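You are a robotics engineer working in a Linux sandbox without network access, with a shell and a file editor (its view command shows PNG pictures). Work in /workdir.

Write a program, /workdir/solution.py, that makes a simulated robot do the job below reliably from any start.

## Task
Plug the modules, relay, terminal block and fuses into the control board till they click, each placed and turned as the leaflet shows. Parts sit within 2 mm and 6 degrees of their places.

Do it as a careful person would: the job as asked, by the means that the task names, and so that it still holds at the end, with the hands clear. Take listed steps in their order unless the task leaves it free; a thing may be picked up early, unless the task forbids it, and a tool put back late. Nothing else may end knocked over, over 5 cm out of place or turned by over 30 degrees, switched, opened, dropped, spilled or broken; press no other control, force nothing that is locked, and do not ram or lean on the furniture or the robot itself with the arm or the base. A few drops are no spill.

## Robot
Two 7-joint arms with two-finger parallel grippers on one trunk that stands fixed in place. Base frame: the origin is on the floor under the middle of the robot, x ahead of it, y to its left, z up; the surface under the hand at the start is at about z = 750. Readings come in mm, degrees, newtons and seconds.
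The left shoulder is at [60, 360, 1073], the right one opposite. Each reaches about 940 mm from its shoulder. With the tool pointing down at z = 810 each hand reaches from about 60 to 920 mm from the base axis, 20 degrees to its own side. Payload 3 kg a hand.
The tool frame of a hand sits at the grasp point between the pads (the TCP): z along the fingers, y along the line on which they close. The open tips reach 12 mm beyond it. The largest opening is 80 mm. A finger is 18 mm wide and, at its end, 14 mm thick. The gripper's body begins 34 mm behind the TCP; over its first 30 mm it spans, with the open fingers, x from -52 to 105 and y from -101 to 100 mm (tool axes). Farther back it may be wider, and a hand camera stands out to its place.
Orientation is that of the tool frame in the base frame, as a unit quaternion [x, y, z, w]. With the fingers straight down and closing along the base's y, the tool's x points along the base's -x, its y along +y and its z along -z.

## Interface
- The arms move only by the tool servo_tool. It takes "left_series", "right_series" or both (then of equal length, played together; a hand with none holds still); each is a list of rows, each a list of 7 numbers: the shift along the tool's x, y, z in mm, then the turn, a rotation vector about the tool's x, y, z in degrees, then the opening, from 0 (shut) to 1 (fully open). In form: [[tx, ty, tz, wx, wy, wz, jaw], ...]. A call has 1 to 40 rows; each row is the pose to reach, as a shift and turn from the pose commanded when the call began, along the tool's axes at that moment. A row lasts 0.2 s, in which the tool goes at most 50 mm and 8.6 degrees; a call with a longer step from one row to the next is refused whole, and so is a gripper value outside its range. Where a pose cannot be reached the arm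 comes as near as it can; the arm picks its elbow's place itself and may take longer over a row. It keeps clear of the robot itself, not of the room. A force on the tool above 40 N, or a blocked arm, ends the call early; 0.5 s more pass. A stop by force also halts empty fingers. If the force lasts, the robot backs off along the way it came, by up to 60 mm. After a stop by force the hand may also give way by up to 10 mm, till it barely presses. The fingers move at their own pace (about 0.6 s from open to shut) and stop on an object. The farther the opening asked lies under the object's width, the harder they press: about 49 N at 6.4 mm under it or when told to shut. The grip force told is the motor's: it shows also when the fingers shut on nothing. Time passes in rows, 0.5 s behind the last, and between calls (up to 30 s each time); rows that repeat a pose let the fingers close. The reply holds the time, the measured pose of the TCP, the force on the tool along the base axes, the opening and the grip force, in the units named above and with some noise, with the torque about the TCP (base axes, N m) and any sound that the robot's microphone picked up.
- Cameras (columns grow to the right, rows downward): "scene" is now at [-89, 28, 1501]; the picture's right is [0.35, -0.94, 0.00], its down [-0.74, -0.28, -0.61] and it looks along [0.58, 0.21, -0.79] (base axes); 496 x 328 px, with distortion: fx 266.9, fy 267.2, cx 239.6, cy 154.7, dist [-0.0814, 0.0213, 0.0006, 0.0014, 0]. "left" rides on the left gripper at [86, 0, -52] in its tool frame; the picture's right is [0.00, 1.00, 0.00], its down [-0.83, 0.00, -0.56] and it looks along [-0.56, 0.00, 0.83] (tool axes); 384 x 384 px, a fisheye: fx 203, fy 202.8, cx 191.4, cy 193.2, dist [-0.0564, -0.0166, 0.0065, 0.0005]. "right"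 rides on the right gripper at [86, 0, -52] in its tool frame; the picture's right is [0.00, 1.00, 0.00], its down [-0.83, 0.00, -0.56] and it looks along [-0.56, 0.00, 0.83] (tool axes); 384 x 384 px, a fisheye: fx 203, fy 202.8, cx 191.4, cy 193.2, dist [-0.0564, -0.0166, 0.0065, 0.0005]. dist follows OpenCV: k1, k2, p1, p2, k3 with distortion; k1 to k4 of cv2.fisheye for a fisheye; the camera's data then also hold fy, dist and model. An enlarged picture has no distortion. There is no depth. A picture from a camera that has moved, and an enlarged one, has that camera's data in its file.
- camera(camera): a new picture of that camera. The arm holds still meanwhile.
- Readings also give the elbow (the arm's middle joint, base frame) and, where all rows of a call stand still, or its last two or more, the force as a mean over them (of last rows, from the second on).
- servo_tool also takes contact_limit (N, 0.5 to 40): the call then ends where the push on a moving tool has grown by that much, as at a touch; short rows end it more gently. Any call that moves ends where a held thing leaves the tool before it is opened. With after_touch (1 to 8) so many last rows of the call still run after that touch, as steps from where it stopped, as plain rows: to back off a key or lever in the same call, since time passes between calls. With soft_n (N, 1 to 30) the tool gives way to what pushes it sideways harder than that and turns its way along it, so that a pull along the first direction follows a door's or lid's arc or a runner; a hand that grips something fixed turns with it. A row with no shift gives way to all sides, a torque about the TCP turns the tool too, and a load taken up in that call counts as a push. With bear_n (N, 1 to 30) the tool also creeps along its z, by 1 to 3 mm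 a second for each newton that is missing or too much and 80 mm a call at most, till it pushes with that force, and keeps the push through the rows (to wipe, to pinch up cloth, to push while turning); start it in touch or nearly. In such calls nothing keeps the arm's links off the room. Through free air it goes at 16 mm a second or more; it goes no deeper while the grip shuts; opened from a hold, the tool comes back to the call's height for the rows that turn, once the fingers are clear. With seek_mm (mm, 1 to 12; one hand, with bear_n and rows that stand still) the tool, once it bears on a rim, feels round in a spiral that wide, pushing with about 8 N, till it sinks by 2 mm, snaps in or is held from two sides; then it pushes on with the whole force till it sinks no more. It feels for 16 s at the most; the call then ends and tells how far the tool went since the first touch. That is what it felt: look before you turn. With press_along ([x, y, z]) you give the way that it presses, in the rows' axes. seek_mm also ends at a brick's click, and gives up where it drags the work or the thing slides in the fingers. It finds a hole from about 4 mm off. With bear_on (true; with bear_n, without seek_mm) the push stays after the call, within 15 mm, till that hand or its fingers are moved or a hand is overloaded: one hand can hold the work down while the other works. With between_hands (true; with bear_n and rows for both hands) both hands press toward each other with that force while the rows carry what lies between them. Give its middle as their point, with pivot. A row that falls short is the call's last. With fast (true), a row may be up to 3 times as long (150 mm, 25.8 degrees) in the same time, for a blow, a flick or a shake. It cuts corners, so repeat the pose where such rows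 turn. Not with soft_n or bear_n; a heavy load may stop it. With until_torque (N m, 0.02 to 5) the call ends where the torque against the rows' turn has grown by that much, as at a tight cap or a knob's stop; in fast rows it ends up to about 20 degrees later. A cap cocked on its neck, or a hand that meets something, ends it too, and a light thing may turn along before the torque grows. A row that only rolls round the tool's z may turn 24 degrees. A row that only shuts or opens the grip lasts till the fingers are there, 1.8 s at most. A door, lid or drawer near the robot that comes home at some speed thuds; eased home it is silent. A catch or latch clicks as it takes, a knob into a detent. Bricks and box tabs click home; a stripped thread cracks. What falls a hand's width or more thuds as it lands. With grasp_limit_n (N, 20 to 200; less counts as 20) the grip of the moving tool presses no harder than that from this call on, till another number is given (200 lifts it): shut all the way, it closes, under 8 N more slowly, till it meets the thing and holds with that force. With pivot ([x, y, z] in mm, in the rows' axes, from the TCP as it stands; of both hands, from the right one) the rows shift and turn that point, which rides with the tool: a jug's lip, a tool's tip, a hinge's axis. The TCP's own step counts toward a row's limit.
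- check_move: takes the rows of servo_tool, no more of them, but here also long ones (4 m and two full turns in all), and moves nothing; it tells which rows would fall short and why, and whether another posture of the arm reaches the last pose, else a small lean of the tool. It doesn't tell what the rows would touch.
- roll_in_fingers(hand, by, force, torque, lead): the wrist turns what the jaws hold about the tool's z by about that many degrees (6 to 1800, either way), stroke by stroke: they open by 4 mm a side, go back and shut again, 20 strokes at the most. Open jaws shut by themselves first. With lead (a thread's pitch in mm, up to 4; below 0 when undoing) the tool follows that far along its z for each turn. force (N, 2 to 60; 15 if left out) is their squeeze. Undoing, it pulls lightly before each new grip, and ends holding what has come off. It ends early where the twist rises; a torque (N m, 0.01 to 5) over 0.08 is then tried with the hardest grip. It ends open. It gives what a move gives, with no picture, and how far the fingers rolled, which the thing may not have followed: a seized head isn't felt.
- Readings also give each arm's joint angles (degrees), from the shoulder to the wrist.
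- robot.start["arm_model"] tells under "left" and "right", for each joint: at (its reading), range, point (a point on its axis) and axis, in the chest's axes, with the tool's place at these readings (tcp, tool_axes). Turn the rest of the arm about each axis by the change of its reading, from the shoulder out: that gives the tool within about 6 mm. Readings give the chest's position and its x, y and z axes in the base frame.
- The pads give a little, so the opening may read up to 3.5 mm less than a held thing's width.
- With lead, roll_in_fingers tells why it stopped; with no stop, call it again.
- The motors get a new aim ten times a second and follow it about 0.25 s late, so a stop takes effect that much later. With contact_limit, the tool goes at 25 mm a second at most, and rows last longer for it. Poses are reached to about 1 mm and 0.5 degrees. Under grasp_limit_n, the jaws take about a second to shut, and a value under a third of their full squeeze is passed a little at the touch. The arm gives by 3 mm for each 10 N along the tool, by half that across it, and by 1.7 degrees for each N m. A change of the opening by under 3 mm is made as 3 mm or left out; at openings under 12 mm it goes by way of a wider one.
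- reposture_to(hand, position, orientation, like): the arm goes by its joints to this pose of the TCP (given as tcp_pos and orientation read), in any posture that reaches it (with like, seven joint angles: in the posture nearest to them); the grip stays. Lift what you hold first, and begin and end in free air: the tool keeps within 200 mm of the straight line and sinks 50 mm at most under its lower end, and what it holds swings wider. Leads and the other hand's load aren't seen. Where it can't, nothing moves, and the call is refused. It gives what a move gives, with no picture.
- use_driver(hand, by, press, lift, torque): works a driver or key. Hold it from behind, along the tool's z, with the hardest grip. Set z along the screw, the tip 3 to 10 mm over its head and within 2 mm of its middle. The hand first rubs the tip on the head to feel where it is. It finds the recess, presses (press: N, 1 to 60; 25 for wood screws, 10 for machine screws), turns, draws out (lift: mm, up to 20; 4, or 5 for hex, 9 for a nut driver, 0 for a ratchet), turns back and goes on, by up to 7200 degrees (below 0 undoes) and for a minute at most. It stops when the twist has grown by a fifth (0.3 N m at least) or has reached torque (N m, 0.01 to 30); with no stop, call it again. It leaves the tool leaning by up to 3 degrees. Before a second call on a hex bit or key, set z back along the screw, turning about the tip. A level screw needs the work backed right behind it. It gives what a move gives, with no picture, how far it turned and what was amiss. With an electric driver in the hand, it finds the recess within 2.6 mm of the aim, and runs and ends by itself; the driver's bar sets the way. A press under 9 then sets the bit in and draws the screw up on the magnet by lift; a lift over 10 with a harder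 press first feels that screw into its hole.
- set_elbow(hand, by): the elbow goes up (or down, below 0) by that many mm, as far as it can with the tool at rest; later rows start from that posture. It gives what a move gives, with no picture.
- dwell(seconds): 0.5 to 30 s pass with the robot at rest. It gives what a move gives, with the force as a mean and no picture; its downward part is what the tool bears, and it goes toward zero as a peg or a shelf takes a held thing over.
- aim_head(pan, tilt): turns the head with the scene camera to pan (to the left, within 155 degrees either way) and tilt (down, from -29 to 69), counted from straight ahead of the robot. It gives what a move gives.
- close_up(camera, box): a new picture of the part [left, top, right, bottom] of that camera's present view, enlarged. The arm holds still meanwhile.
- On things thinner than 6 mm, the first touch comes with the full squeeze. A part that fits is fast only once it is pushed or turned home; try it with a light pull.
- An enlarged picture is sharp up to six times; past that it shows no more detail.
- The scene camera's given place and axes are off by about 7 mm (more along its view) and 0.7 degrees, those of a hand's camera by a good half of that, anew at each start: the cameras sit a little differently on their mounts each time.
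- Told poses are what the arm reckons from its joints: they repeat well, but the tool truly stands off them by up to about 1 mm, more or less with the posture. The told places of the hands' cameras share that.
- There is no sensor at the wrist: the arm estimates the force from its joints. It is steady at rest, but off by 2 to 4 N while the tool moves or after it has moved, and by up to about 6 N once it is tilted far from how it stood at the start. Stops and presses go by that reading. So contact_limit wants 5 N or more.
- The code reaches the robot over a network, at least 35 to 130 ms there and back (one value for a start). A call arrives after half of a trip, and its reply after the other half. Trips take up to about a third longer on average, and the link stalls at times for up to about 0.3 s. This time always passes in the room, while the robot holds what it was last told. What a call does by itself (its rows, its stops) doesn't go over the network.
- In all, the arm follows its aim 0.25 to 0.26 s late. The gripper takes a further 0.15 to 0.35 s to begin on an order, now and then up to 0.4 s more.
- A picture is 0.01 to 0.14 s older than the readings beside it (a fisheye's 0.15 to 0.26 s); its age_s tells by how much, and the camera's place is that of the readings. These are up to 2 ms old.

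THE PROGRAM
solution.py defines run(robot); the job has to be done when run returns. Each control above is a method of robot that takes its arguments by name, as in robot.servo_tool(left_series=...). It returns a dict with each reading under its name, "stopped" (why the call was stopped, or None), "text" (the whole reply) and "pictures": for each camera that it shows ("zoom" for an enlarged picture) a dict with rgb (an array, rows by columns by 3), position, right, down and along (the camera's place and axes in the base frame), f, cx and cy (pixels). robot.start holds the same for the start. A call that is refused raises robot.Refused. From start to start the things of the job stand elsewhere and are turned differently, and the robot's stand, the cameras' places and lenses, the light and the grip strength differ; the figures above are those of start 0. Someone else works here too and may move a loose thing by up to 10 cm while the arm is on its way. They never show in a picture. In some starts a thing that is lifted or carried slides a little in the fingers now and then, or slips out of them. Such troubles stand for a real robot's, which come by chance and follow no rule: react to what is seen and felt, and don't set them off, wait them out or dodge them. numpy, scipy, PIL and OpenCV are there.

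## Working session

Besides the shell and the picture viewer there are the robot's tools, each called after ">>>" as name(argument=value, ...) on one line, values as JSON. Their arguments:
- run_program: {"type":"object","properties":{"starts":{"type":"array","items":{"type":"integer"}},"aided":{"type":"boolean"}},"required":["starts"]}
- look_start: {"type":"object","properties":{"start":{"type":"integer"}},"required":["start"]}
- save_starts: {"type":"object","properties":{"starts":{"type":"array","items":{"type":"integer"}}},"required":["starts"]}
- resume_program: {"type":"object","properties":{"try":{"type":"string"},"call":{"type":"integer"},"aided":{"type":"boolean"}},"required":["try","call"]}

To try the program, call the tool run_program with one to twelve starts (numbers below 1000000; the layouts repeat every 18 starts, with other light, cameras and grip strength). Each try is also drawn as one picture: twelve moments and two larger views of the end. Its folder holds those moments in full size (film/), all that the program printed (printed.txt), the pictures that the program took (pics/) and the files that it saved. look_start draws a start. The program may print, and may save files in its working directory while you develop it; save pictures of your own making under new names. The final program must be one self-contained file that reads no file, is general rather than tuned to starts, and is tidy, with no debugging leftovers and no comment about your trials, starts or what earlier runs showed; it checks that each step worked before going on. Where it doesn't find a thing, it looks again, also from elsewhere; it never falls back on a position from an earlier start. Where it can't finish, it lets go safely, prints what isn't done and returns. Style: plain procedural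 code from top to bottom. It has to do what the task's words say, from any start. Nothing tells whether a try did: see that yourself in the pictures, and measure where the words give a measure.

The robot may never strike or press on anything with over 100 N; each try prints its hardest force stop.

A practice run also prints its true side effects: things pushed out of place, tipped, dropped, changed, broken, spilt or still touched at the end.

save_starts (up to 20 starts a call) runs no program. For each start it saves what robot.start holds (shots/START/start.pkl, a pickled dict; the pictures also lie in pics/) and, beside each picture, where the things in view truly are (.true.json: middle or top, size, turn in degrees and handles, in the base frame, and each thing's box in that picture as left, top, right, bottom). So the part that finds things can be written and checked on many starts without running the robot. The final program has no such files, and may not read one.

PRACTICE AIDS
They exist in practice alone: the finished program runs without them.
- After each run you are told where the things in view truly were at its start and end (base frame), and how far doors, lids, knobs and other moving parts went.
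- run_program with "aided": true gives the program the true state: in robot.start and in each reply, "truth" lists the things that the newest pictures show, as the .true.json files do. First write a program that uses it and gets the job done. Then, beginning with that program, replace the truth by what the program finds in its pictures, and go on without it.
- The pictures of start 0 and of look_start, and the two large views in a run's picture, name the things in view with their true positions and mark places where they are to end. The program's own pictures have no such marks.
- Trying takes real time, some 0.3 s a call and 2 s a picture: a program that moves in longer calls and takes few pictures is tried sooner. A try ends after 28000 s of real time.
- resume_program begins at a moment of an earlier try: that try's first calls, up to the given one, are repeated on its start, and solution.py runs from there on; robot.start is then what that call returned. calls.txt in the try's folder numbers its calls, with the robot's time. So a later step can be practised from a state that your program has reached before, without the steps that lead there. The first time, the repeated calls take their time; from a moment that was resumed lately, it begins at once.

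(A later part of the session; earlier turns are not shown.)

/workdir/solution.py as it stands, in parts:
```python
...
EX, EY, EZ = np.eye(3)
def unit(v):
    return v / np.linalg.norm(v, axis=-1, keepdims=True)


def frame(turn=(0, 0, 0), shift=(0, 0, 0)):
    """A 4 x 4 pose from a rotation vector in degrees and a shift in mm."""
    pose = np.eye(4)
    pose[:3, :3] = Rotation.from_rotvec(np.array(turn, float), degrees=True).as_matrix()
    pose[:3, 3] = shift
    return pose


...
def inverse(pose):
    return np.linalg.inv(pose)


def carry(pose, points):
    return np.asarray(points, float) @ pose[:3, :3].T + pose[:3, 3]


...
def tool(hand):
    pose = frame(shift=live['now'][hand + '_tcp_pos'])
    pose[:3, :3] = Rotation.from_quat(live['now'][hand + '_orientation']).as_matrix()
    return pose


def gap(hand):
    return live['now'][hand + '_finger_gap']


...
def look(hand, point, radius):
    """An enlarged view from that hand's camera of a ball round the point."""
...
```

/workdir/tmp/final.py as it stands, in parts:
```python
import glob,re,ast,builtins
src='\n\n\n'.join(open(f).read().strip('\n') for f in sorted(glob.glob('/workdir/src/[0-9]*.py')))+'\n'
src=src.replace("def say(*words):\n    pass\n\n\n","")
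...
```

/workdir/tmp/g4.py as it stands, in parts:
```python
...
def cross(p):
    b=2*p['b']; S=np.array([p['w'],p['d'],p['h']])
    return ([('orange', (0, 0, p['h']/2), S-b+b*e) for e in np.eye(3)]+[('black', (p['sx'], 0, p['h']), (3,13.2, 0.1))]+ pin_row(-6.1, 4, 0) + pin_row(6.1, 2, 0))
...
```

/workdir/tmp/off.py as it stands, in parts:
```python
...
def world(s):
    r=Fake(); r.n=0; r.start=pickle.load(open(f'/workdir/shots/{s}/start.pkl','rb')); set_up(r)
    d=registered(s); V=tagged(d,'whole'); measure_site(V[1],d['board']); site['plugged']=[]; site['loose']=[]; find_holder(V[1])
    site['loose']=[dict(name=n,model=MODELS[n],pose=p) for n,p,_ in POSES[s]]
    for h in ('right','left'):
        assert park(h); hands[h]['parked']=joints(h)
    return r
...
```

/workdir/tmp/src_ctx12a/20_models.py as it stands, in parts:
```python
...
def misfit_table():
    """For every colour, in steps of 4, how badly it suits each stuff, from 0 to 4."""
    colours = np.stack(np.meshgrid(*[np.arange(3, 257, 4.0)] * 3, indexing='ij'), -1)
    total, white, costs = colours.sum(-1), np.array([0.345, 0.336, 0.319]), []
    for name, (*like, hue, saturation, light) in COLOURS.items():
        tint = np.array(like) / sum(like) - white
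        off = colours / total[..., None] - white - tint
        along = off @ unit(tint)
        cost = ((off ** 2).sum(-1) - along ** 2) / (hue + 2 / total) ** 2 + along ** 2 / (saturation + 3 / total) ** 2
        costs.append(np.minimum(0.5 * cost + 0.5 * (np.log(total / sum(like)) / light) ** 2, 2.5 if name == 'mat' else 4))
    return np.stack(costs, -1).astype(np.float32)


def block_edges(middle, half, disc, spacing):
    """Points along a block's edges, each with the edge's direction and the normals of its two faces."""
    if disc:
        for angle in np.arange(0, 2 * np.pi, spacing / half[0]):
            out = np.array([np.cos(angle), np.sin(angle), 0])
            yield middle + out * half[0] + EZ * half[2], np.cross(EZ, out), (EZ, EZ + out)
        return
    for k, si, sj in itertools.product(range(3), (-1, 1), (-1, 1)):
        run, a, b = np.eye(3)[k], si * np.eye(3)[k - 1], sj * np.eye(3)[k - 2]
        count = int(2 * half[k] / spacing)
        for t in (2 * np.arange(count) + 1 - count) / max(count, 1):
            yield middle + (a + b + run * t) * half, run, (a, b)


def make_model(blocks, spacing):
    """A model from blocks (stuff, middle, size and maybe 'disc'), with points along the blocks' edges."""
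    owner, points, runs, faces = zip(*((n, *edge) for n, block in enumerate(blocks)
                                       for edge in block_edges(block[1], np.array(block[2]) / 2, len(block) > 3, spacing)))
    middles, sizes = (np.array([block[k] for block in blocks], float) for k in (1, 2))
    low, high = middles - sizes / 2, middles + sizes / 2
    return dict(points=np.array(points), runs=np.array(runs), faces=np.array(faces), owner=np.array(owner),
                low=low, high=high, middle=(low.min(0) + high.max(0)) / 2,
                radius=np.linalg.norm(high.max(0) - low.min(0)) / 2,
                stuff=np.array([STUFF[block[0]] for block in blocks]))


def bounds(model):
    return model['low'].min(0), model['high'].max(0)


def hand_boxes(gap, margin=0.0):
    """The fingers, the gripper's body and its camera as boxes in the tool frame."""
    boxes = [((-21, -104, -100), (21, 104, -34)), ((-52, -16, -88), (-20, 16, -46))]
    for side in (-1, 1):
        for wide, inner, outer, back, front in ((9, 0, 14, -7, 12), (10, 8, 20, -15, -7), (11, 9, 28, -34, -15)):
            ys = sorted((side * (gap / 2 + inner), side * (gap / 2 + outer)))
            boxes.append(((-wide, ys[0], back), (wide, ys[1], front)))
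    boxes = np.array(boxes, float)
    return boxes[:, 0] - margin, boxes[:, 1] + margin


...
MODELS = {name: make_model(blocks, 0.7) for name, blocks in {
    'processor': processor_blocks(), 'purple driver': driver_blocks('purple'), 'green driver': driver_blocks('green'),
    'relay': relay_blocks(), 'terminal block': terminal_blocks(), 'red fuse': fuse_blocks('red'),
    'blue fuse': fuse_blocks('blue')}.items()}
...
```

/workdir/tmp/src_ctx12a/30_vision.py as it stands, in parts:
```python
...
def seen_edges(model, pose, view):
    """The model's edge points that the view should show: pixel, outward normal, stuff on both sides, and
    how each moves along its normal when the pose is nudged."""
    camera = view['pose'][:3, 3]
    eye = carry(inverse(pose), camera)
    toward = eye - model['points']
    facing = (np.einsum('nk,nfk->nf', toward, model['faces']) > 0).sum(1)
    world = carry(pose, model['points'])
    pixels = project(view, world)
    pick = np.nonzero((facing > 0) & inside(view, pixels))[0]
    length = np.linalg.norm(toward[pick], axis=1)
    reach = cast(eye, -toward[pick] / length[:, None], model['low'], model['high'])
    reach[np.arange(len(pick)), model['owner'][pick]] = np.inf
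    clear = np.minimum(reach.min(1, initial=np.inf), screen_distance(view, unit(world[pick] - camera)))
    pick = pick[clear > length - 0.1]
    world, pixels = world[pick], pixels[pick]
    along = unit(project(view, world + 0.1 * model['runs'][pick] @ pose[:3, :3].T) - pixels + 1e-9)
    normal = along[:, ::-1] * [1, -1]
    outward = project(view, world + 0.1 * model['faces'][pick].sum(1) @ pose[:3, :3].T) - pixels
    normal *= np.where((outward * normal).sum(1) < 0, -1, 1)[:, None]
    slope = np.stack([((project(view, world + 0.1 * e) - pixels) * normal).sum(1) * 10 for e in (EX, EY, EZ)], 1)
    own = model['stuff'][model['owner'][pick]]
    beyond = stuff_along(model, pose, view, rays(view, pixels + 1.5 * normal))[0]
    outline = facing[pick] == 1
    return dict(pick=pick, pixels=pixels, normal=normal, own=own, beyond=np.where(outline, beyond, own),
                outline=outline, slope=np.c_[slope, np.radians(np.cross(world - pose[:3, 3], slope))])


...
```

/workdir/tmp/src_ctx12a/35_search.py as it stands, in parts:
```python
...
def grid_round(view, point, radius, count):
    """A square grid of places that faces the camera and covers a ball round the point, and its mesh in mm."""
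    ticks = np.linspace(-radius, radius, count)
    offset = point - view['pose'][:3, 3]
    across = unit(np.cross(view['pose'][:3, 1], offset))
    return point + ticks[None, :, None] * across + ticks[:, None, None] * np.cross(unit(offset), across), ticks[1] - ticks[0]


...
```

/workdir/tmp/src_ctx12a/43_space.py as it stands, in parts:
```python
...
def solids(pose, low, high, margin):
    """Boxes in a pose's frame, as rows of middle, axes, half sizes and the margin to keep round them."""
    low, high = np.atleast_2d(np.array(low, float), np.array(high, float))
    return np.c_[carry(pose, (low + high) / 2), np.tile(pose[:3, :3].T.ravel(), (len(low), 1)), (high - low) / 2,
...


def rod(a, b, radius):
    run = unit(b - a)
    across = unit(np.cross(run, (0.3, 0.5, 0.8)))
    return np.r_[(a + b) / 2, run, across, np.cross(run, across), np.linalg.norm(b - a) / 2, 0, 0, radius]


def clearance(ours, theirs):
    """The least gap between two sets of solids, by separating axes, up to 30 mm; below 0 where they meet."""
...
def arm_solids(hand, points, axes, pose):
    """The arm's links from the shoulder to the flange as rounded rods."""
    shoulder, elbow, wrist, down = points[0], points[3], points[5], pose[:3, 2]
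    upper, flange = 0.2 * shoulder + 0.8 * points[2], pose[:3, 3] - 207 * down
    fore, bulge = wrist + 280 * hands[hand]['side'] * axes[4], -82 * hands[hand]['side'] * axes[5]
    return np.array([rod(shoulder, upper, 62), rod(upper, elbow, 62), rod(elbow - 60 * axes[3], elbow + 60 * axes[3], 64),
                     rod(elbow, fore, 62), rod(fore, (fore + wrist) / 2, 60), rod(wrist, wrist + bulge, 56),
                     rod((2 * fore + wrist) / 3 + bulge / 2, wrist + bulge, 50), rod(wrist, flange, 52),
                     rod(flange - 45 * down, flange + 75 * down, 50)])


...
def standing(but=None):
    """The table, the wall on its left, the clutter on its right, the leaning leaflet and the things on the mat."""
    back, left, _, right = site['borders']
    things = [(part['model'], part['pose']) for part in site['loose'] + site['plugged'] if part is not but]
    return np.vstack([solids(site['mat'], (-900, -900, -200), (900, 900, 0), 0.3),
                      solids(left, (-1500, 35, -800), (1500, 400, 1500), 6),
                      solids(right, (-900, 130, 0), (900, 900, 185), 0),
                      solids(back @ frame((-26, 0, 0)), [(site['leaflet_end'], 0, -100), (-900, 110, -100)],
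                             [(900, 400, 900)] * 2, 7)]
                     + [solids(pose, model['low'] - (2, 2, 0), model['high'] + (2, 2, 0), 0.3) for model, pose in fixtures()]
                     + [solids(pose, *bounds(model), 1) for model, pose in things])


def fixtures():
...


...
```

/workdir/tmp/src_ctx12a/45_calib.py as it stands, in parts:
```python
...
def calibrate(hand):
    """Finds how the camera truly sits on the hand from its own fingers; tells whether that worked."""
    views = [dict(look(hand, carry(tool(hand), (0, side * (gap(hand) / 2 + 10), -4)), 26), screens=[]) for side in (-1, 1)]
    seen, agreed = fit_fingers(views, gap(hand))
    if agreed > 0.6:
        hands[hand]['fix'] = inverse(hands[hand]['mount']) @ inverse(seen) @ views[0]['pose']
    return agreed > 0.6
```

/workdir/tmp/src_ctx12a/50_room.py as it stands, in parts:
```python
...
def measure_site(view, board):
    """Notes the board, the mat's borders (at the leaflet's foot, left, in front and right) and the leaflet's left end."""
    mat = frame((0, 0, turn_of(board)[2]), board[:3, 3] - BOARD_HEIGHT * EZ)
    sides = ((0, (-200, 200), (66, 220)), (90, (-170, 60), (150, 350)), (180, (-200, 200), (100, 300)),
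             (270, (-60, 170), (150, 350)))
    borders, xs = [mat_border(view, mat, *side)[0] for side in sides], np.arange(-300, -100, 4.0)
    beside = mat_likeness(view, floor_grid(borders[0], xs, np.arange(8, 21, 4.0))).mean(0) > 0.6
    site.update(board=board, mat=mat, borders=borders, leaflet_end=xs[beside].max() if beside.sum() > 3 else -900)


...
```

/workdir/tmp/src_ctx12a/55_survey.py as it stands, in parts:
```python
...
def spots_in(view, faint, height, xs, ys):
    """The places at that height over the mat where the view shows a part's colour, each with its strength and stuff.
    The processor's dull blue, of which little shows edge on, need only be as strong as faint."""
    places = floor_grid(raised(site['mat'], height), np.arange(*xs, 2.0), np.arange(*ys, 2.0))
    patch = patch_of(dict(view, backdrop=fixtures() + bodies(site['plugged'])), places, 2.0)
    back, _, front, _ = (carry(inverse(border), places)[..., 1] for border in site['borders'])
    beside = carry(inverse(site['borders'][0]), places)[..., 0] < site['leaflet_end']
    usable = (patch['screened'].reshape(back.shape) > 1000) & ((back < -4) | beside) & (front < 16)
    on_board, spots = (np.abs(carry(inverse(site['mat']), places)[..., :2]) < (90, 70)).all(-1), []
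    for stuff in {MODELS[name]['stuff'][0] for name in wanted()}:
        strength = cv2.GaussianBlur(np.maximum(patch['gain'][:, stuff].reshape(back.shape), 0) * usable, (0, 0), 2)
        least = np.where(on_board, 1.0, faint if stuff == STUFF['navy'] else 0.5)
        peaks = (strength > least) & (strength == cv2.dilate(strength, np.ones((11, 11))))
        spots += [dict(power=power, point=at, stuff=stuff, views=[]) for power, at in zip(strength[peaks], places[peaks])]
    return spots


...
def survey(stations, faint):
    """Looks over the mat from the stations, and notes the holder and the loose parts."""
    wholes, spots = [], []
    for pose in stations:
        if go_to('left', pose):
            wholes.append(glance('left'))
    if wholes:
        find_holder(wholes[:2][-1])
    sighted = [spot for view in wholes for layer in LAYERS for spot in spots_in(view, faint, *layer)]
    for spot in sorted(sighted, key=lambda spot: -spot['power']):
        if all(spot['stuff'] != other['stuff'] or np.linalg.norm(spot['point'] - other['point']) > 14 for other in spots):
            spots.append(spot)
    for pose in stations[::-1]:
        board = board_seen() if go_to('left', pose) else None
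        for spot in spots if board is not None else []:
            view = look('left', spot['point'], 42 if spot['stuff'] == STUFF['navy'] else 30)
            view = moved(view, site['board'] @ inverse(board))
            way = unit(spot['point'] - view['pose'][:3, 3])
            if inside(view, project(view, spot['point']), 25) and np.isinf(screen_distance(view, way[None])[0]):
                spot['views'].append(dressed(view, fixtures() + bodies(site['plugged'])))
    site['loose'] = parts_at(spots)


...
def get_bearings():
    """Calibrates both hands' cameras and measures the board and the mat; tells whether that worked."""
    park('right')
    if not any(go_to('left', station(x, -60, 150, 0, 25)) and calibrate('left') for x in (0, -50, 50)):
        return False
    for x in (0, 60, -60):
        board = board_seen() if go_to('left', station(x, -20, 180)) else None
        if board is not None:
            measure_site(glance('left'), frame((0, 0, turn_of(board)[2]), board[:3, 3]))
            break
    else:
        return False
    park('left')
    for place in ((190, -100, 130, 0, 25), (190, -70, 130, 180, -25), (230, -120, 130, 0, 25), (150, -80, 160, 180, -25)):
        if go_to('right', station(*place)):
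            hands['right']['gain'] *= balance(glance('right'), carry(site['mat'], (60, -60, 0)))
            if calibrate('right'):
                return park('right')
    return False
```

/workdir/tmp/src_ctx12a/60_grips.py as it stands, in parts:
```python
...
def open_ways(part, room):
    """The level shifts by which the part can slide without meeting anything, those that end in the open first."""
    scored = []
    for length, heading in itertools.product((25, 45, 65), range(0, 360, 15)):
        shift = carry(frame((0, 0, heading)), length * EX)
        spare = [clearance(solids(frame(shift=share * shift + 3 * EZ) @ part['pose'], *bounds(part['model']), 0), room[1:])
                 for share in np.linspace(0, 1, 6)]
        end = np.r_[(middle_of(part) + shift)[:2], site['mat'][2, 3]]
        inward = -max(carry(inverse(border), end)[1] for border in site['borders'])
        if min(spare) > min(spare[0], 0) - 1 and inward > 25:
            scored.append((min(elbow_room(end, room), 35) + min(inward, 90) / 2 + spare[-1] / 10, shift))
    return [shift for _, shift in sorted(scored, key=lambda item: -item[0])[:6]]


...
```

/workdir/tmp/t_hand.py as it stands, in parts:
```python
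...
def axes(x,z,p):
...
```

```bash
cd /workdir && sed -n 1400,1885p solution.py
```

```text
    ajar, so that nothing gets wedged between them."""
    top, shifts = np.r_[middle_of(part)[:2], heights(part).max()], open_ways(part, rooms['left'])
    tilts, leans = (0, -13, 13, -20, 20, -25, 25, -30, 30, -35, 35), (0, -15, 15, -23, -26, -29, -33, 30, 38, 44, 50, 56)
    slants = sorted(itertools.product(tilts, leans), key=np.linalg.norm) if shifts else []
    for (tilt, lean), ahead in itertools.product(slants, (0, 5)):
        tip = frame(shift=(8.5 * np.sign(lean), -15 * np.sign(tilt) if tilt else 9, -12))
        slanted = frame((tilt, 0, 0)) @ frame((0, lean, 0)) @ tip
        poses = [downward(heading, top + ahead * unit(shifts[0])) @ slanted for heading in range(0, 360, 5)]
        poses = [pose for pose in poses if not like or close(pose, like['pose'], 15, 15)]
        poses = [pose for pose in poses if clearance(hand_solids(pose, 4), rooms['left']) >= 0]
        for pose, shift, hand in itertools.product(poses, shifts, hands):
            drawn = [frame(shift=share * shift) @ pose for share in (0, 0.5, 1)]
            if posture_through(hand, drawn, 4, rooms[hand], True) is not None:
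                yield hand, dict(at=inverse(part['pose']) @ pose, use='drag', opening=4, shift=shift)


def plan_drag(part, like=None):
    rooms = rooms_for(part)
    return first_plan(part, dragging_ways(rested(part), rooms, like), rooms, like)


def in_the_way(part):
    """Whether the part lies on the board, or where the parts plugged in would leave no way to grip it."""
    beyond = (np.abs(carry(inverse(site['board']), middle_of(part))[:2]) - (85, 55)).max()
    if beyond < 0 or beyond > 50:
        return beyond < 0
    filled = [solids(seat_of(step), *bounds(MODELS[STEPS[step][0]]), 3) for step in range(len(STEPS))]
    return not first_plan(part, moving_ways(part), {hand: np.vstack([room, *filled])
                                                    for hand, room in rooms_for(part).items()})


def view_part(hand, part):
    """An enlarged view of the part, with the things round it marked as known."""
    near = [other for other in site['loose'] + site['plugged']
            if other is not part and np.linalg.norm(middle_of(other) - middle_of(part)) < 90]
    return dressed(look(hand, middle_of(part), part['model']['radius'] + 10), fixtures() + bodies(near))


def locate(hand, part):
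    """Takes a close look at the part and sets its pose by that; tells whether it is there at all. Under glare its
    colours fail, and then its edges have to show it just where it was expected."""
    model, view = part['model'], view_part(hand, part)
    found, _, mean = best_pose(model, middle_of(part), [view], [part['pose']])
    patches = [patch_of(view, *grid_round(view, middle_of(part), model['radius'] + 10, 150))]
    starts = [part['pose'], found]
    fits = [tracked(model, start, view) for start in starts + [twins(model, start)[2] for start in starts]]
    worth = [evidence(model, pose, patches)[1] + 3 * agreement(model, pose, view) for pose in fits]
    pose = fits[np.argmax(np.array(worth) + (0.05, 0, 0, 0))]
    there = mean > CREDIBLE or (agreement(model, pose, view) > 0.38 and close(pose, part['pose'], 5, 10))
    if there:
        part.update(pose=pose, view=view)
    return there


def reads_upright(part):
    """Whether the rating printed on a fuse runs along the part's x axis, with the solid stem of its 1 coming first."""
    xs = np.linspace(-5, 5, 51)
    top = floor_grid(part['pose'] @ frame(shift=bounds(part['model'])[1] * EZ), xs, np.linspace(-1.4, 1.4, 15))
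    white = sample(part['view'], project(part['view'], top)).min(2)
    ink = (white >= (white.min() + white.max()) / 2).mean(0)
    middle = xs[ink >= 0.2 * ink.max()][[0, -1]].mean()
    first, second = (np.interp(middle + side * np.array([1.25, 1.4, 1.55]), xs, ink).sum() for side in (-1, 1))
    return first > second


def holding(plan):
    """Whether the fingers stand as far apart as the plan's grip should make them."""
    width = gap(plan['hand'])
    return max(1.5, 0 if plan['use'] == 'move' else plan['width'] - 4) < width < plan['width'] + 2


def gripped(part, plan):
    """The part's pose in the frame of the tool, whose pads have squared and centred it."""
    planned = inverse(plan['at'])
    return nudged(planned, apart(inverse(tool(plan['hand'])) @ part['pose'], planned) * (1, 0, 1, 0, 1, 0))


def back_off(hand, mm):
    glide(hand, backed(tool(hand), mm))


def feel_to(hand, pose, creep=0):
    """Goes to the pose or to a touch, creeping over the last so many mm. It tries twice, as the felt force may jump
    in free air."""
    way = tool(hand)[:3, 3] - pose[:3, 3]
    if 0 < creep < np.linalg.norm(way) - 2:
        glide(hand, frame(shift=creep * unit(way)) @ pose, contact_limit=9)
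    return any(glide(hand, pose, 1.6 if creep else 35, contact_limit=limit) for limit in (7, 8))


def clear_away(hand):
    """Parks the hand, first drawing it back if it is down among things."""
    for _ in range(3):
        if park(hand):
            return True
        glide(hand, raised(backed(tool(hand), 25), 15), contact_limit=15)
    return False


def carry_to(hand, goal):
    """Takes a held part to a posture, drawing back farther first if no way leads there; tells whether it got there."""
    if goal is None or travel(hand, goal):
        return goal is not None
    back_off(hand, 28)
    return gap(hand) > 1.5 and travel(hand, goal)


def approach(part, planner, alone=True):
    """Brings a hand close to the part, looking and planning anew on the way; gives the plan, or None."""
    plan = planner(part)
    for _ in range(4):
        if plan is None:
            return None
        hand = plan['hand']
        if (alone and not clear_away(OTHER[hand])) or not travel(hand, plan['posture']):
            site['spurned'] += [plan['pose']] * alone
            clear_away(hand)
            return None
        set_jaw(hand, plan['opening'])
        if not locate(hand, part):
            site['spurned'] += [plan['pose']] * alone
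            return None
        plan = planner(part, plan) or planner(part)
        if plan is None or plan['hand'] != hand or not close(backed(plan['pose'], HOVER), tool(hand), 20, 18):
            continue
        hands[hand]['jaw'] = plan['opening']
        feel_to(hand, backed(plan['pose'], NEAR))
        found = locate(hand, part)
        plan = planner(part, plan) if found else None
        if plan is not None and close(backed(plan['pose'], NEAR), tool(hand), 10, 12):
            return plan
        back_off(hand, HOVER - NEAR)
        plan = planner(part) if found else None
    return None


def close_on(part, plan):
    """Slides the open fingers round the part, down to the floor if it is low, and shuts them. Draws back and tells
    so if they do not hold it."""
    hand, pose = plan['hand'], plan['pose']
    low = plan['use'] != 'plug' and tip_height(pose, plan['opening']) < heights(part).min() + 1
    if abs(hands[hand]['jaw'] - plan['opening']) > 1.5:
        set_jaw(hand, plan['opening'])
    glide(hand, backed(pose, 20), contact_limit=12)
    feel_to(hand, backed(pose, -2.5 * low), 7 * low)
    if close(tool(hand), pose, 4, 3):
        set_jaw(hand, 0, grasp_limit_n=GENTLE)
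        if holding(plan):
            return True
        set_jaw(hand, plan['opening'])
    back_off(hand, 50)
    return False


def wipe_off(hand, low):
    """Rubs the open fingers on the mat, upright at that pose, to strip off a part that hangs on a pad by its pins."""
    upright = downward(lean_and_heading(hand, low)[3], (*low[:2, 3], site['mat'][2, 3] + 12))
    if posture_through(hand, [raised(upright, 40), upright], gap(hand) + 20, widened(standing(), -1)) is None:
        return
    glide(hand, raised(upright, 35))
    feel_to(hand, raised(upright, -3))
    strokes = [tool(hand) @ frame(shift=(0, y, 0)) for y in (0, 0, 0, 5, 10, 5, 0, -5, -10, -5, 0, 0)]
    act('servo_tool', **{hand + '_series': rows_for(hand, strokes)}, bear_n=28)
    back_off(hand, 50)


def set_down(hand, part, held):
    """Lays the part, turned as its pose has it, on a free place of the mat and lets go; tells whether it lies there."""
    plan = plan_setting_down(hand, part, held) if gap(hand) > 1.5 else None
    arrived = plan is not None and carry_to(hand, plan[0])
    if arrived:
        glide(hand, raised(plan[1], 14))
    if gap(hand) > 1.5:
        feel_to(hand, raised(tool(hand), site['mat'][2, 3] - 4 - heights(dict(part, pose=tool(hand) @ held)).min()), 9)
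    carried, low = gap(hand) > 1.5, tool(hand)
    part = dict(part, pose=low @ held)
    site['spurned'] += [low] * (not arrived)
    set_jaw(hand, gap(hand) + 12)
    back_off(hand, 50)
    if carried and locate(hand, part):
        site['loose'].append(part)
        return True
    if carried:
        wipe_off(hand, low)
    return False


def is_fuse(part):
    return part['name'].endswith('fuse')


def squared(part, offered):
    """A fuse's pose as it is offered. Seen end on, it shows neither its pitch nor its place along its length, so these
    are taken from the giver's pads, allowing for the mismatch between the arms that the other parts have shown."""
    head, along = bounds(part['model'])[1] * EZ, offered[:3, 0] * np.sign(offered[:3, 0] @ part['pose'][:3, 0])
    twist = np.degrees(np.cross(part['pose'][:3, 0], along))
    if np.linalg.norm(twist) > 7 or not site['mismatches']:
        return part['pose']
    pose = nudged(part['pose'] @ frame(shift=head), np.r_[0, 0, 0, twist])
    ray = unit(pose[:3, 3] - part['view']['pose'][:3, 3])
    miss = (carry(offered, head) + np.median(site['mismatches'], axis=0) - pose[:3, 3]) @ along
    return frame(shift=ray * np.clip(miss / (ray @ along), -4, 4)) @ pose @ frame(shift=-head)


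def hand_over(part, held):
    """Passes the part from the right hand to the left; gives the left's plan and the part's pose in it, or None."""
    if not carry_to('right', plan_offering(part, held)):
        return None
    offered = tool('right') @ held
    grips, part = top_grips(part, standing()), dict(part, pose=offered)

    def planner(part, like=None):
        # The two arms' reckonings differ a little, so the giver is taken to stand where the part is seen.
        giver = frame(shift=np.clip(apart(part['pose'], offered)[:3], -3, 3)) @ tool('right')
        links = (*links_at('right', joints('right'))[:2], giver)
        leaned = dict(part, pose=nudged(part['pose'], np.r_[0, 0, 0, 4 * giver[:3, 1]]))
        return plan_taking(part, grips, links, like) or plan_taking(leaned, grips, links, like)

    for _ in range(2):
        plan = approach(part, planner, alone=False) if gap('right') > 1.5 else None
        if plan is not None and close_on(part, plan):
            if is_fuse(part):
                part['pose'] = squared(part, offered)
            else:
                site['mismatches'].append(apart(part['pose'], offered)[:3])
            held = gripped(part, plan)
            set_jaw('right', gap('right') + 12)
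            back_off('right', 60)
            clear_away('right')
            if is_fuse(part) and not reads_upright(part):
                turned = held @ frame((0, 0, 180))
                held = held if plugging(seat_for(part), inverse(turned), plan['width'], standing()) is None else turned
            return plan, held
    clear_away('left')
    return None


def in_hand(part, held):
    """Where the left hand's camera shows the part to be between the pads, in which it may have slid, or None."""
    model = part['model']
    view = look('left', carry(tool('left') @ held, model['middle']), model['radius'] + 8)
    axes = np.kron(np.eye(2), view['tool'][:3, :3])
    doubt = axes @ np.diag([0.15, 0.5, 2, 3, 0.3, 1.5] if is_fuse(part) else [0.4, 0.5, 2, 2, 4, 1.5]) ** 2 @ axes.T
    slides = [(0, 0), (0, 3), (0, -3)] + [(4, 0), (-4, 0)] * (not is_fuse(part))
    fits = [tracked(model, view['tool'] @ frame(shift=(x, 0, z)) @ held, view, doubt) for x, z in slides]
    agreed = np.array([agreement(model, pose, view) for pose in fits])
    best = np.argmax(agreed + 0.04 * (np.arange(len(fits)) == 0))
    return inverse(view['tool']) @ fits[best] if agreed[best] > 0.25 else None


def pin_length(part):
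    return -bounds(part['model'])[0][2]


def entered(part, pose, seat, slack=0):
    """Whether the part in that pose has its pins in the right holes. A fuse fits both ways round, and has no wrong
    holes beside the right ones."""
    fuse = is_fuse(part)
    off = apart(pose @ frame((0, 0, 180 * (fuse and pose[:3, 0] @ seat[:3, 0] < 0))), seat)
    return (np.linalg.norm(off[:2]) < (3 if fuse else 1.6) + slack and off[2] < pin_length(part) + 0.7 + slack
            and np.linalg.norm(off[3:]) < 7 + slack)


def seat_seen(part, pose, seat):
    """Where the left hand's camera shows the part's seat to be, past the part in that pose."""
    socket = inverse(site['board']) @ seat_for(part)
    view = dressed(look('left', seat[:3, 3], 45), bodies(site['plugged']) + [(part['model'], pose)])
    board, agreed = fit_fixture(BOARD, seat @ inverse(socket), [view], 3)
    return board @ socket if agreed > 0.6 else seat


def shift_shut(shift):
    """Shifts the pose that the shut left hand aims at along the tool's axes; tells why it was stopped, if it was."""
    return act('servo_tool', left_series=[[*map(float, share * shift), 0, 0, 0, 0] for share in (0.5, 1, 1)])['stopped']


def push_down(aim, free, stroke):
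    """Pushes down with the left hand, harder step by step, and ends with a firm stroke of so many mm unless the part
    has clicked home by then. The arm bends aside under the load, so each step steers it back over the aim; it leaves
    off if the tool strays all the same. free is the force that is read in free air."""
    start, gone, strays = tool('left'), np.zeros(3), []
    for _ in range(12):
        strays.append((tool('left')[:3, 3] - aim - 0.13 * (force('left') - free))[:2])
        if np.linalg.norm(strays[-1]) > max(2.5, np.linalg.norm(strays[0]) + 1):
            break
        bend = np.clip((strays[-1] - strays[0] - gone[:2]) / max(-gone[2], 3), -0.4, 0.4)
        last = np.linalg.norm(force('left')) > 30
        shift = np.r_[-bend, -1] * (stroke if last else 2.6) - np.r_[strays[-1], 0]
        gone += shift
        stopped = shift_shut(shift @ start[:3, :3])
        if stopped:
            return
        if last or (live['clicked'] and np.linalg.norm(force('left')) > 23):
            break
    shift_shut((tool('left')[:3, 3] - start[:3, 3] - gone) @ start[:3, :3])


def ease_in(part, goal):
    """Feels the held part's pins lightly into the mouths of their holes, and pushes it straight on toward the tool's
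    goal pose if it has found the right ones."""
    free, deep = force('left'), pin_length(part) - 1
    feel_to('left', raised(goal, 2), 9)
    sank = apart(tool('left'), goal)[2] < deep
    if not sank:
        reply = act('servo_tool', left_series=[[0.0] * 7] * 3, bear_n=9, seek_mm=2)
        sank = 'sank' in (reply['stopped'] or '') or apart(tool('left'), goal)[2] < deep
    off = carry(inverse(goal), tool('left')[:3, 3])
    if sank and np.linalg.norm(off[:2]) < (3 if is_fuse(part) else 2.2):
        push_down(carry(goal, off * EX), free, 9)


def insert(part, held, plan):
    """Brings the held part over its socket, aims by eye and plugs it in. Gives the seat as seen from there once the
    part has clicked or stands too deep to fall over, or None."""
    seat, pins = seat_for(part), pin_length(part)
    if not carry_to('left', plugging(seat, inverse(held), plan['width'], widened(standing(), -1.2))):
        return None
    for offset in (0, 0, 1.2, -1.2):
        glide('left', raised(seat, pins + 12) @ inverse(held))
        set_jaw('left', 0, grasp_limit_n=FIRM)
        held = in_hand(part, held) if holding(plan) else None
        if held is None or plugging(seat, inverse(held), plan['width'], widened(standing(), -2)) is None:
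            break
        seat = seat_seen(part, tool('left') @ held, seat)
        goal = seat @ inverse(held) @ frame(shift=offset * EX)
        for height in (5, 1.5):
            glide('left', raised(goal, pins + height))
        live['clicked'] = False
        ease_in(part, goal)
        pushed = None if live['clicked'] or not holding(plan) else in_hand(part, held)
        held = held if pushed is None else pushed
        deep = pushed is not None and apart(tool('left') @ held, seat)[2] < pins - 2.7
        if live['clicked'] or (deep and entered(part, tool('left') @ held, seat)):
            return seat
        glide('left', raised(tool('left'), 12))
    set_jaw('left', 0, grasp_limit_n=GENTLE)
    glide('left', raised(tool('left'), 30))
    return None


def press_home(part, seat, stroke, home):
    """Presses on the top of a part that stands in its socket with the shut fingertips, and less hard if it has
    clicked home before and lies low. Tells whether it has clicked, now or before."""
    over, model = tool('left'), part['model']
    top = model['high'][np.abs(model['low'] + model['high'])[:, 0] < 20, 2].max()
    set_jaw('left', 0)
    live['clicked'], free = False, force('left')
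    feel_to('left', posed(over[:3, :3].T, carry(seat, (2, 0, top + 11))), 9)
    low = carry(inverse(seat) @ tool('left'), 12 * EZ)[2] < top + 0.8
    push_down(tool('left')[:3, 3], free, 0 if low and home else stroke)
    glide('left', over)
    return live['clicked'] or home


def make_fast(part, seat, home):
    """Looks whether the part under the left hand stands in its socket, presses it down unless it has clicked and is
    seen to be right home, and notes it as plugged in; tells whether it is. A part that lies low and stays silent
    under repeated firm presses was home already."""
    for presses, stroke in enumerate((9, 12, 12, None)):
        if not locate('left', part) or not entered(part, part['pose'], seat, 2.5 * home):
            break
        height = apart(part['pose'], seat)[2]
        if (home and height < (3 if presses else 1.2)) or (presses > 1 and height < 2):
            site['plugged'].append(dict(part, pose=seat_for(part)))
            site['loose'] = [other for other in site['loose'] if other is not part]
            return True
        home = stroke is not None and press_home(part, seat, stroke, home)
    return False


def plug_in(part, held, plan):
    """Plugs the held part in, lets go, and sees to it that it sits; tells whether the hand is rid of it."""
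    seat = insert(part, held, plan)
    if seat is None:
        return False
    set_jaw('left', gap('left') + 8)
    glide('left', raised(tool('left'), 35))
    site['loose'].append(dict(part, pose=seat))
    make_fast(site['loose'][-1], seat, live['clicked'])
    glide('left', raised(tool('left'), 25))
    return True


def lift(plan):
    """Lifts what the fingers have shut on. Lets go of it and tells so if it is fixed."""
    hand, start = plan['hand'], tool(plan['hand'])
    glide(hand, backed(start, 14), contact_limit=30)
    fixed = close(tool(hand), start, 6, 8) and gap(hand) > 1.5
    if fixed:
        set_jaw(hand, gap(hand) + 6)
    glide(hand, backed(start, 50 if fixed else NEAR))
    return not fixed


def advance(part, planner):
    """Takes the part one stage on: into its socket if it is gripped for that, else to a better place. Tells whether
    its place is known afterwards."""
    plan = approach(part, planner)
    if plan is None:
        return False
    if plan['use'] == 'plug' and entered(part, part['pose'], seat_for(part), 3):
        if make_fast(part, seat_seen(part, part['pose'], seat_for(part)), False):
            back_off('left', 35)
            return True
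    held = gripped(part, plan) if close_on(part, plan) else None
    if held is None or not lift(plan):
        site['spurned'].append(plan['pose'])
        return False
    site.update(loose=[other for other in site['loose'] if other is not part], spurned=[])
    taken = hand_over(part, held) if plan['use'] == 'give' and holding(plan) else None
    if taken:
        plan, held = taken
    if plan['use'] == 'plug':
        part = dict(part, pose=seat_for(part))
    return (plan['use'] == 'plug' and holding(plan) and plug_in(part, held, plan)) or set_down(plan['hand'], part, held)


def drag(part):
    """Draws a part that cannot be gripped where it lies into the open, under a fingertip. It has to be looked for
    again afterwards, so this tells that its place is not known."""
    plan = approach(part, plan_drag)
    if plan is not None:
        hand = plan['hand']
        glide(hand, raised(plan['pose'], 7), contact_limit=12)
        press = float(np.clip(force(hand)[2] + 5, 2, 12))
        feel_to(hand, raised(plan['pose'], -5), 12)
        drawn = [frame(shift=share * plan['shift']) @ tool(hand) for share in np.linspace(0, 1, 12)]
        act('servo_tool', **{hand + '_series': rows_for(hand, drawn)}, bear_n=press, contact_limit=18,
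            press_along=(-tool(hand)[2, :3]).tolist())
        glide(hand, raised(tool(hand), 7))
        back_off(hand, 60)
    site['spurned'] = []
    return False


def move_on(part):
    """Brings a part out of a tight place, by gripping or else by dragging; tells whether its place is known then."""
    return advance(part, plan_move) if plan_move(part) else drag(part)


def work_on(name):
    """Does the next thing toward plugging in a part of that name; tells whether all places are still known."""
    parts = [part for part in site['loose'] if part['name'] == name]
    parts.sort(key=lambda part: (not entered(part, part['pose'], seat_for(part), 3),
                                 np.linalg.norm(middle_of(part) - hands['right']['shoulder'])))
    if not parts:
        return False
    for part in parts:
        if plan_pick(part):
            return advance(part, plan_pick)
    for other in site['loose']:
        if other is not parts[0] and np.linalg.norm(middle_of(other) - middle_of(parts[0])) < 50 and plan_move(other):
            return advance(other, plan_move)
    return drag(parts[0])


def assemble():
    """Frees the parts that lie in the way, then plugs in one part after the other in the leaflet's order."""
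    find_parts()
    for _ in range(5):
        part = next(filter(in_the_way, site['loose']), None)
        if part is None:
            break
        if not move_on(part):
            find_parts()
    for done, (name, *_) in enumerate(STEPS):
        unseen = 0
        for _ in range(14):
            if not work_on(name):
                find_parts()
            unseen += all(part['name'] != name for part in site['loose'])
            if len(site['plugged']) > done or unseen > 2:
                break
        if len(site['plugged']) == done:
            return


def run(robot):
    set_up(robot)
    if find_board() and get_bearings():
        assemble()
        clear_away('right')
        clear_away('left')
    else:
        print('The board was not found, or the cameras could not be checked.')
    print('Not plugged in: ' + ', '.join(wanted()) if wanted() else 'All parts are plugged in.')
```

```bash
cd /workdir && cat > tmp/edit12.py <<'EOF'
def rep(f, a, b):
    p='/workdir/src/'+f; s=open(p).read(); assert s.count(a)==1,(f,a,s.count(a)); open(p,'w').write(s.replace(a,b))
rep('20_models.py',"""        costs.append(np.minimum(0.5 * cost + 0.5 * (np.log(total / sum(like)) / light) ** 2, 2.5 if name == 'mat' else 4))
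""","""        cost += (np.log(total / sum(like)) / light) ** 2
        costs.append(np.minimum(0.5 * cost, 2.5 if name == 'mat' else 4))
""")
rep('20_models.py',"""    owner, points, runs, faces = zip(*((n, *edge) for n, block in enumerate(blocks)
                                       for edge in block_edges(block[1], np.array(block[2]) / 2, len(block) > 3, spacing)))
""","""    edges = [(n, *edge) for n, block in enumerate(blocks)
             for edge in block_edges(block[1], np.array(block[2]) / 2, len(block) > 3, spacing)]
    owner, points, runs, faces = zip(*edges)
""")
rep('20_models.py',"run, a, b = np.eye(3)[k]","along, a, b = np.eye(3)[k]")
rep('20_models.py',"(a + b + run * t) * half, run, (a, b)","(a + b + along * t) * half, along, (a, b)")
rep('20_models.py',"def hand_boxes(gap, margin=0.0):","def hand_boxes(opening, margin=0.0):")
rep('20_models.py',"(side * (gap / 2 + inner), side * (gap / 2 + outer))","(side * (opening / 2 + inner), side * (opening / 2 + outer))")
rep('30_vision.py',"""    camera = view['pose'][:3, 3]
    eye = carry(inverse(pose), camera)
""","""    lens = view['pose'][:3, 3]
    eye = carry(inverse(pose), lens)
""")
rep('30_vision.py',"unit(world[pick] - camera)","unit(world[pick] - lens)")
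rep('35_search.py',"""    return point + ticks[None, :, None] * across + ticks[:, None, None] * np.cross(unit(offset), across), ticks[1] - ticks[0]
""","""    upward = np.cross(unit(offset), across)
    return point + ticks[None, :, None] * across + ticks[:, None, None] * upward, ticks[1] - ticks[0]
""")
rep('43_space.py',"""    run = unit(b - a)
    across = unit(np.cross(run, (0.3, 0.5, 0.8)))
    return np.r_[(a + b) / 2, run, across, np.cross(run, across),""","""    along = unit(b - a)
    across = unit(np.cross(along, (0.3, 0.5, 0.8)))
    return np.r_[(a + b) / 2, along, across, np.cross(along, across),""")
rep('43_space.py',"""    return np.array([rod(shoulder, upper, 62), rod(upper, elbow, 62), rod(elbow - 60 * axes[3], elbow + 60 * axes[3], 64),
""","""    return np.array([rod(shoulder, upper, 62), rod(upper, elbow, 62),
                     rod(elbow - 60 * axes[3], elbow + 60 * axes[3], 64),
""")
rep('43_space.py',"""                     + [solids(pose, model['low'] - (2, 2, 0), model['high'] + (2, 2, 0), 0.3) for model, pose in fixtures()]
""","""                     + [solids(pose, model['low'] - (2, 2, 0), model['high'] + (2, 2, 0), 0.3)
                        for model, pose in fixtures()]
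""")
rep('45_calib.py',"""    views = [dict(look(hand, carry(tool(hand), (0, side * (gap(hand) / 2 + 10), -4)), 26), screens=[]) for side in (-1, 1)]
""","""    fingers = carry(tool(hand), [(0, side * (gap(hand) / 2 + 10), -4) for side in (-1, 1)])
    views = [dict(look(hand, finger, 26), screens=[]) for finger in fingers]
""")
rep('50_room.py','''"""Notes the board, the mat's borders (at the leaflet's foot, left, in front and right) and the leaflet's left end."""''',
 '''"""Notes the board, the mat's borders (at the leaflet's foot, left, front, right) and the leaflet's left end."""''')
rep('55_survey.py',"""        spots += [dict(power=power, point=at, stuff=stuff, views=[]) for power, at in zip(strength[peaks], places[peaks])]
""","""        spots += [dict(power=power, point=point, stuff=stuff, views=[])
                  for power, point in zip(strength[peaks], places[peaks])]
""")
rep('55_survey.py',"""        if all(spot['stuff'] != other['stuff'] or np.linalg.norm(spot['point'] - other['point']) > 14 for other in spots):
""","""        alike = [other for other in spots if other['stuff'] == spot['stuff']]
        if all(np.linalg.norm(spot['point'] - other['point']) > 14 for other in alike):
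""")
rep('55_survey.py',"""    for place in ((190, -100, 130, 0, 25), (190, -70, 130, 180, -25), (230, -120, 130, 0, 25), (150, -80, 160, 180, -25)):
""","""    for place in ((190, -100, 130, 0, 25), (190, -70, 130, 180, -25), (230, -120, 130, 0, 25),
                  (150, -80, 160, 180, -25)):
""")
rep('60_grips.py',"""        spare = [clearance(solids(frame(shift=share * shift + 3 * EZ) @ part['pose'], *bounds(part['model']), 0), room[1:])
                 for share in np.linspace(0, 1, 6)]
""","""        poses = [frame(shift=share * shift + 3 * EZ) @ part['pose'] for share in np.linspace(0, 1, 6)]
        spare = [clearance(solids(pose, *bounds(part['model']), 0), room[1:]) for pose in poses]
""")
rep('60_grips.py',"""    tilts, leans = (0, -13, 13, -20, 20, -25, 25, -30, 30, -35, 35), (0, -15, 15, -23, -26, -29, -33, 30, 38, 44, 50, 56)
""","""    tilts = (0, -13, 13, -20, 20, -25, 25, -30, 30, -35, 35)
    leans = (0, -15, 15, -23, -26, -29, -33, 30, 38, 44, 50, 56)
""")
EOF
cp solution.py tmp/sol_before12.py && python3 tmp/edit12.py && python3 tmp/final.py | grep -v "{'k'}\|{'name'}" ; python3 - <<'EOF'
import importlib.util, numpy as np
def load(p,n):
    s=importlib.util.spec_from_file_location(n,p); m=importlib.util.module_from_spec(s); s.loader.exec_module(m); return m
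a=load('/workdir/tmp/sol_before12.py','a'); b=load('/workdir/solution.py','b')
print(np.abs(a.MISFITS-b.MISFITS).max(), all(np.array_equal(a.MODELS[k][f],b.MODELS[k][f]) for k in a.MODELS for f in a.MODELS[k]), np.array_equal(a.hand_boxes(20)[0],b.hand_boxes(20)[0]), np.array_equal(a.rod(np.zeros(3),np.ones(3),3),b.rod(np.zeros(3),np.ones(3),3)))
EOF
grep -n "open(\|truth\|pickle\|debug" solution.py
```

```text
shadows in make_model {'k', 'blocks'}
lines 1895 long [] say 0
0.0 True True True
```

```bash
cd /workdir && cp solution.py tmp/final_v1.py && md5sum solution.py && df -h . | tail -1
```

```text
e1934bb023d4ca02afaabe73252e44b5  solution.py
/dev/vda        252G  2.4G   79G   3% /
```

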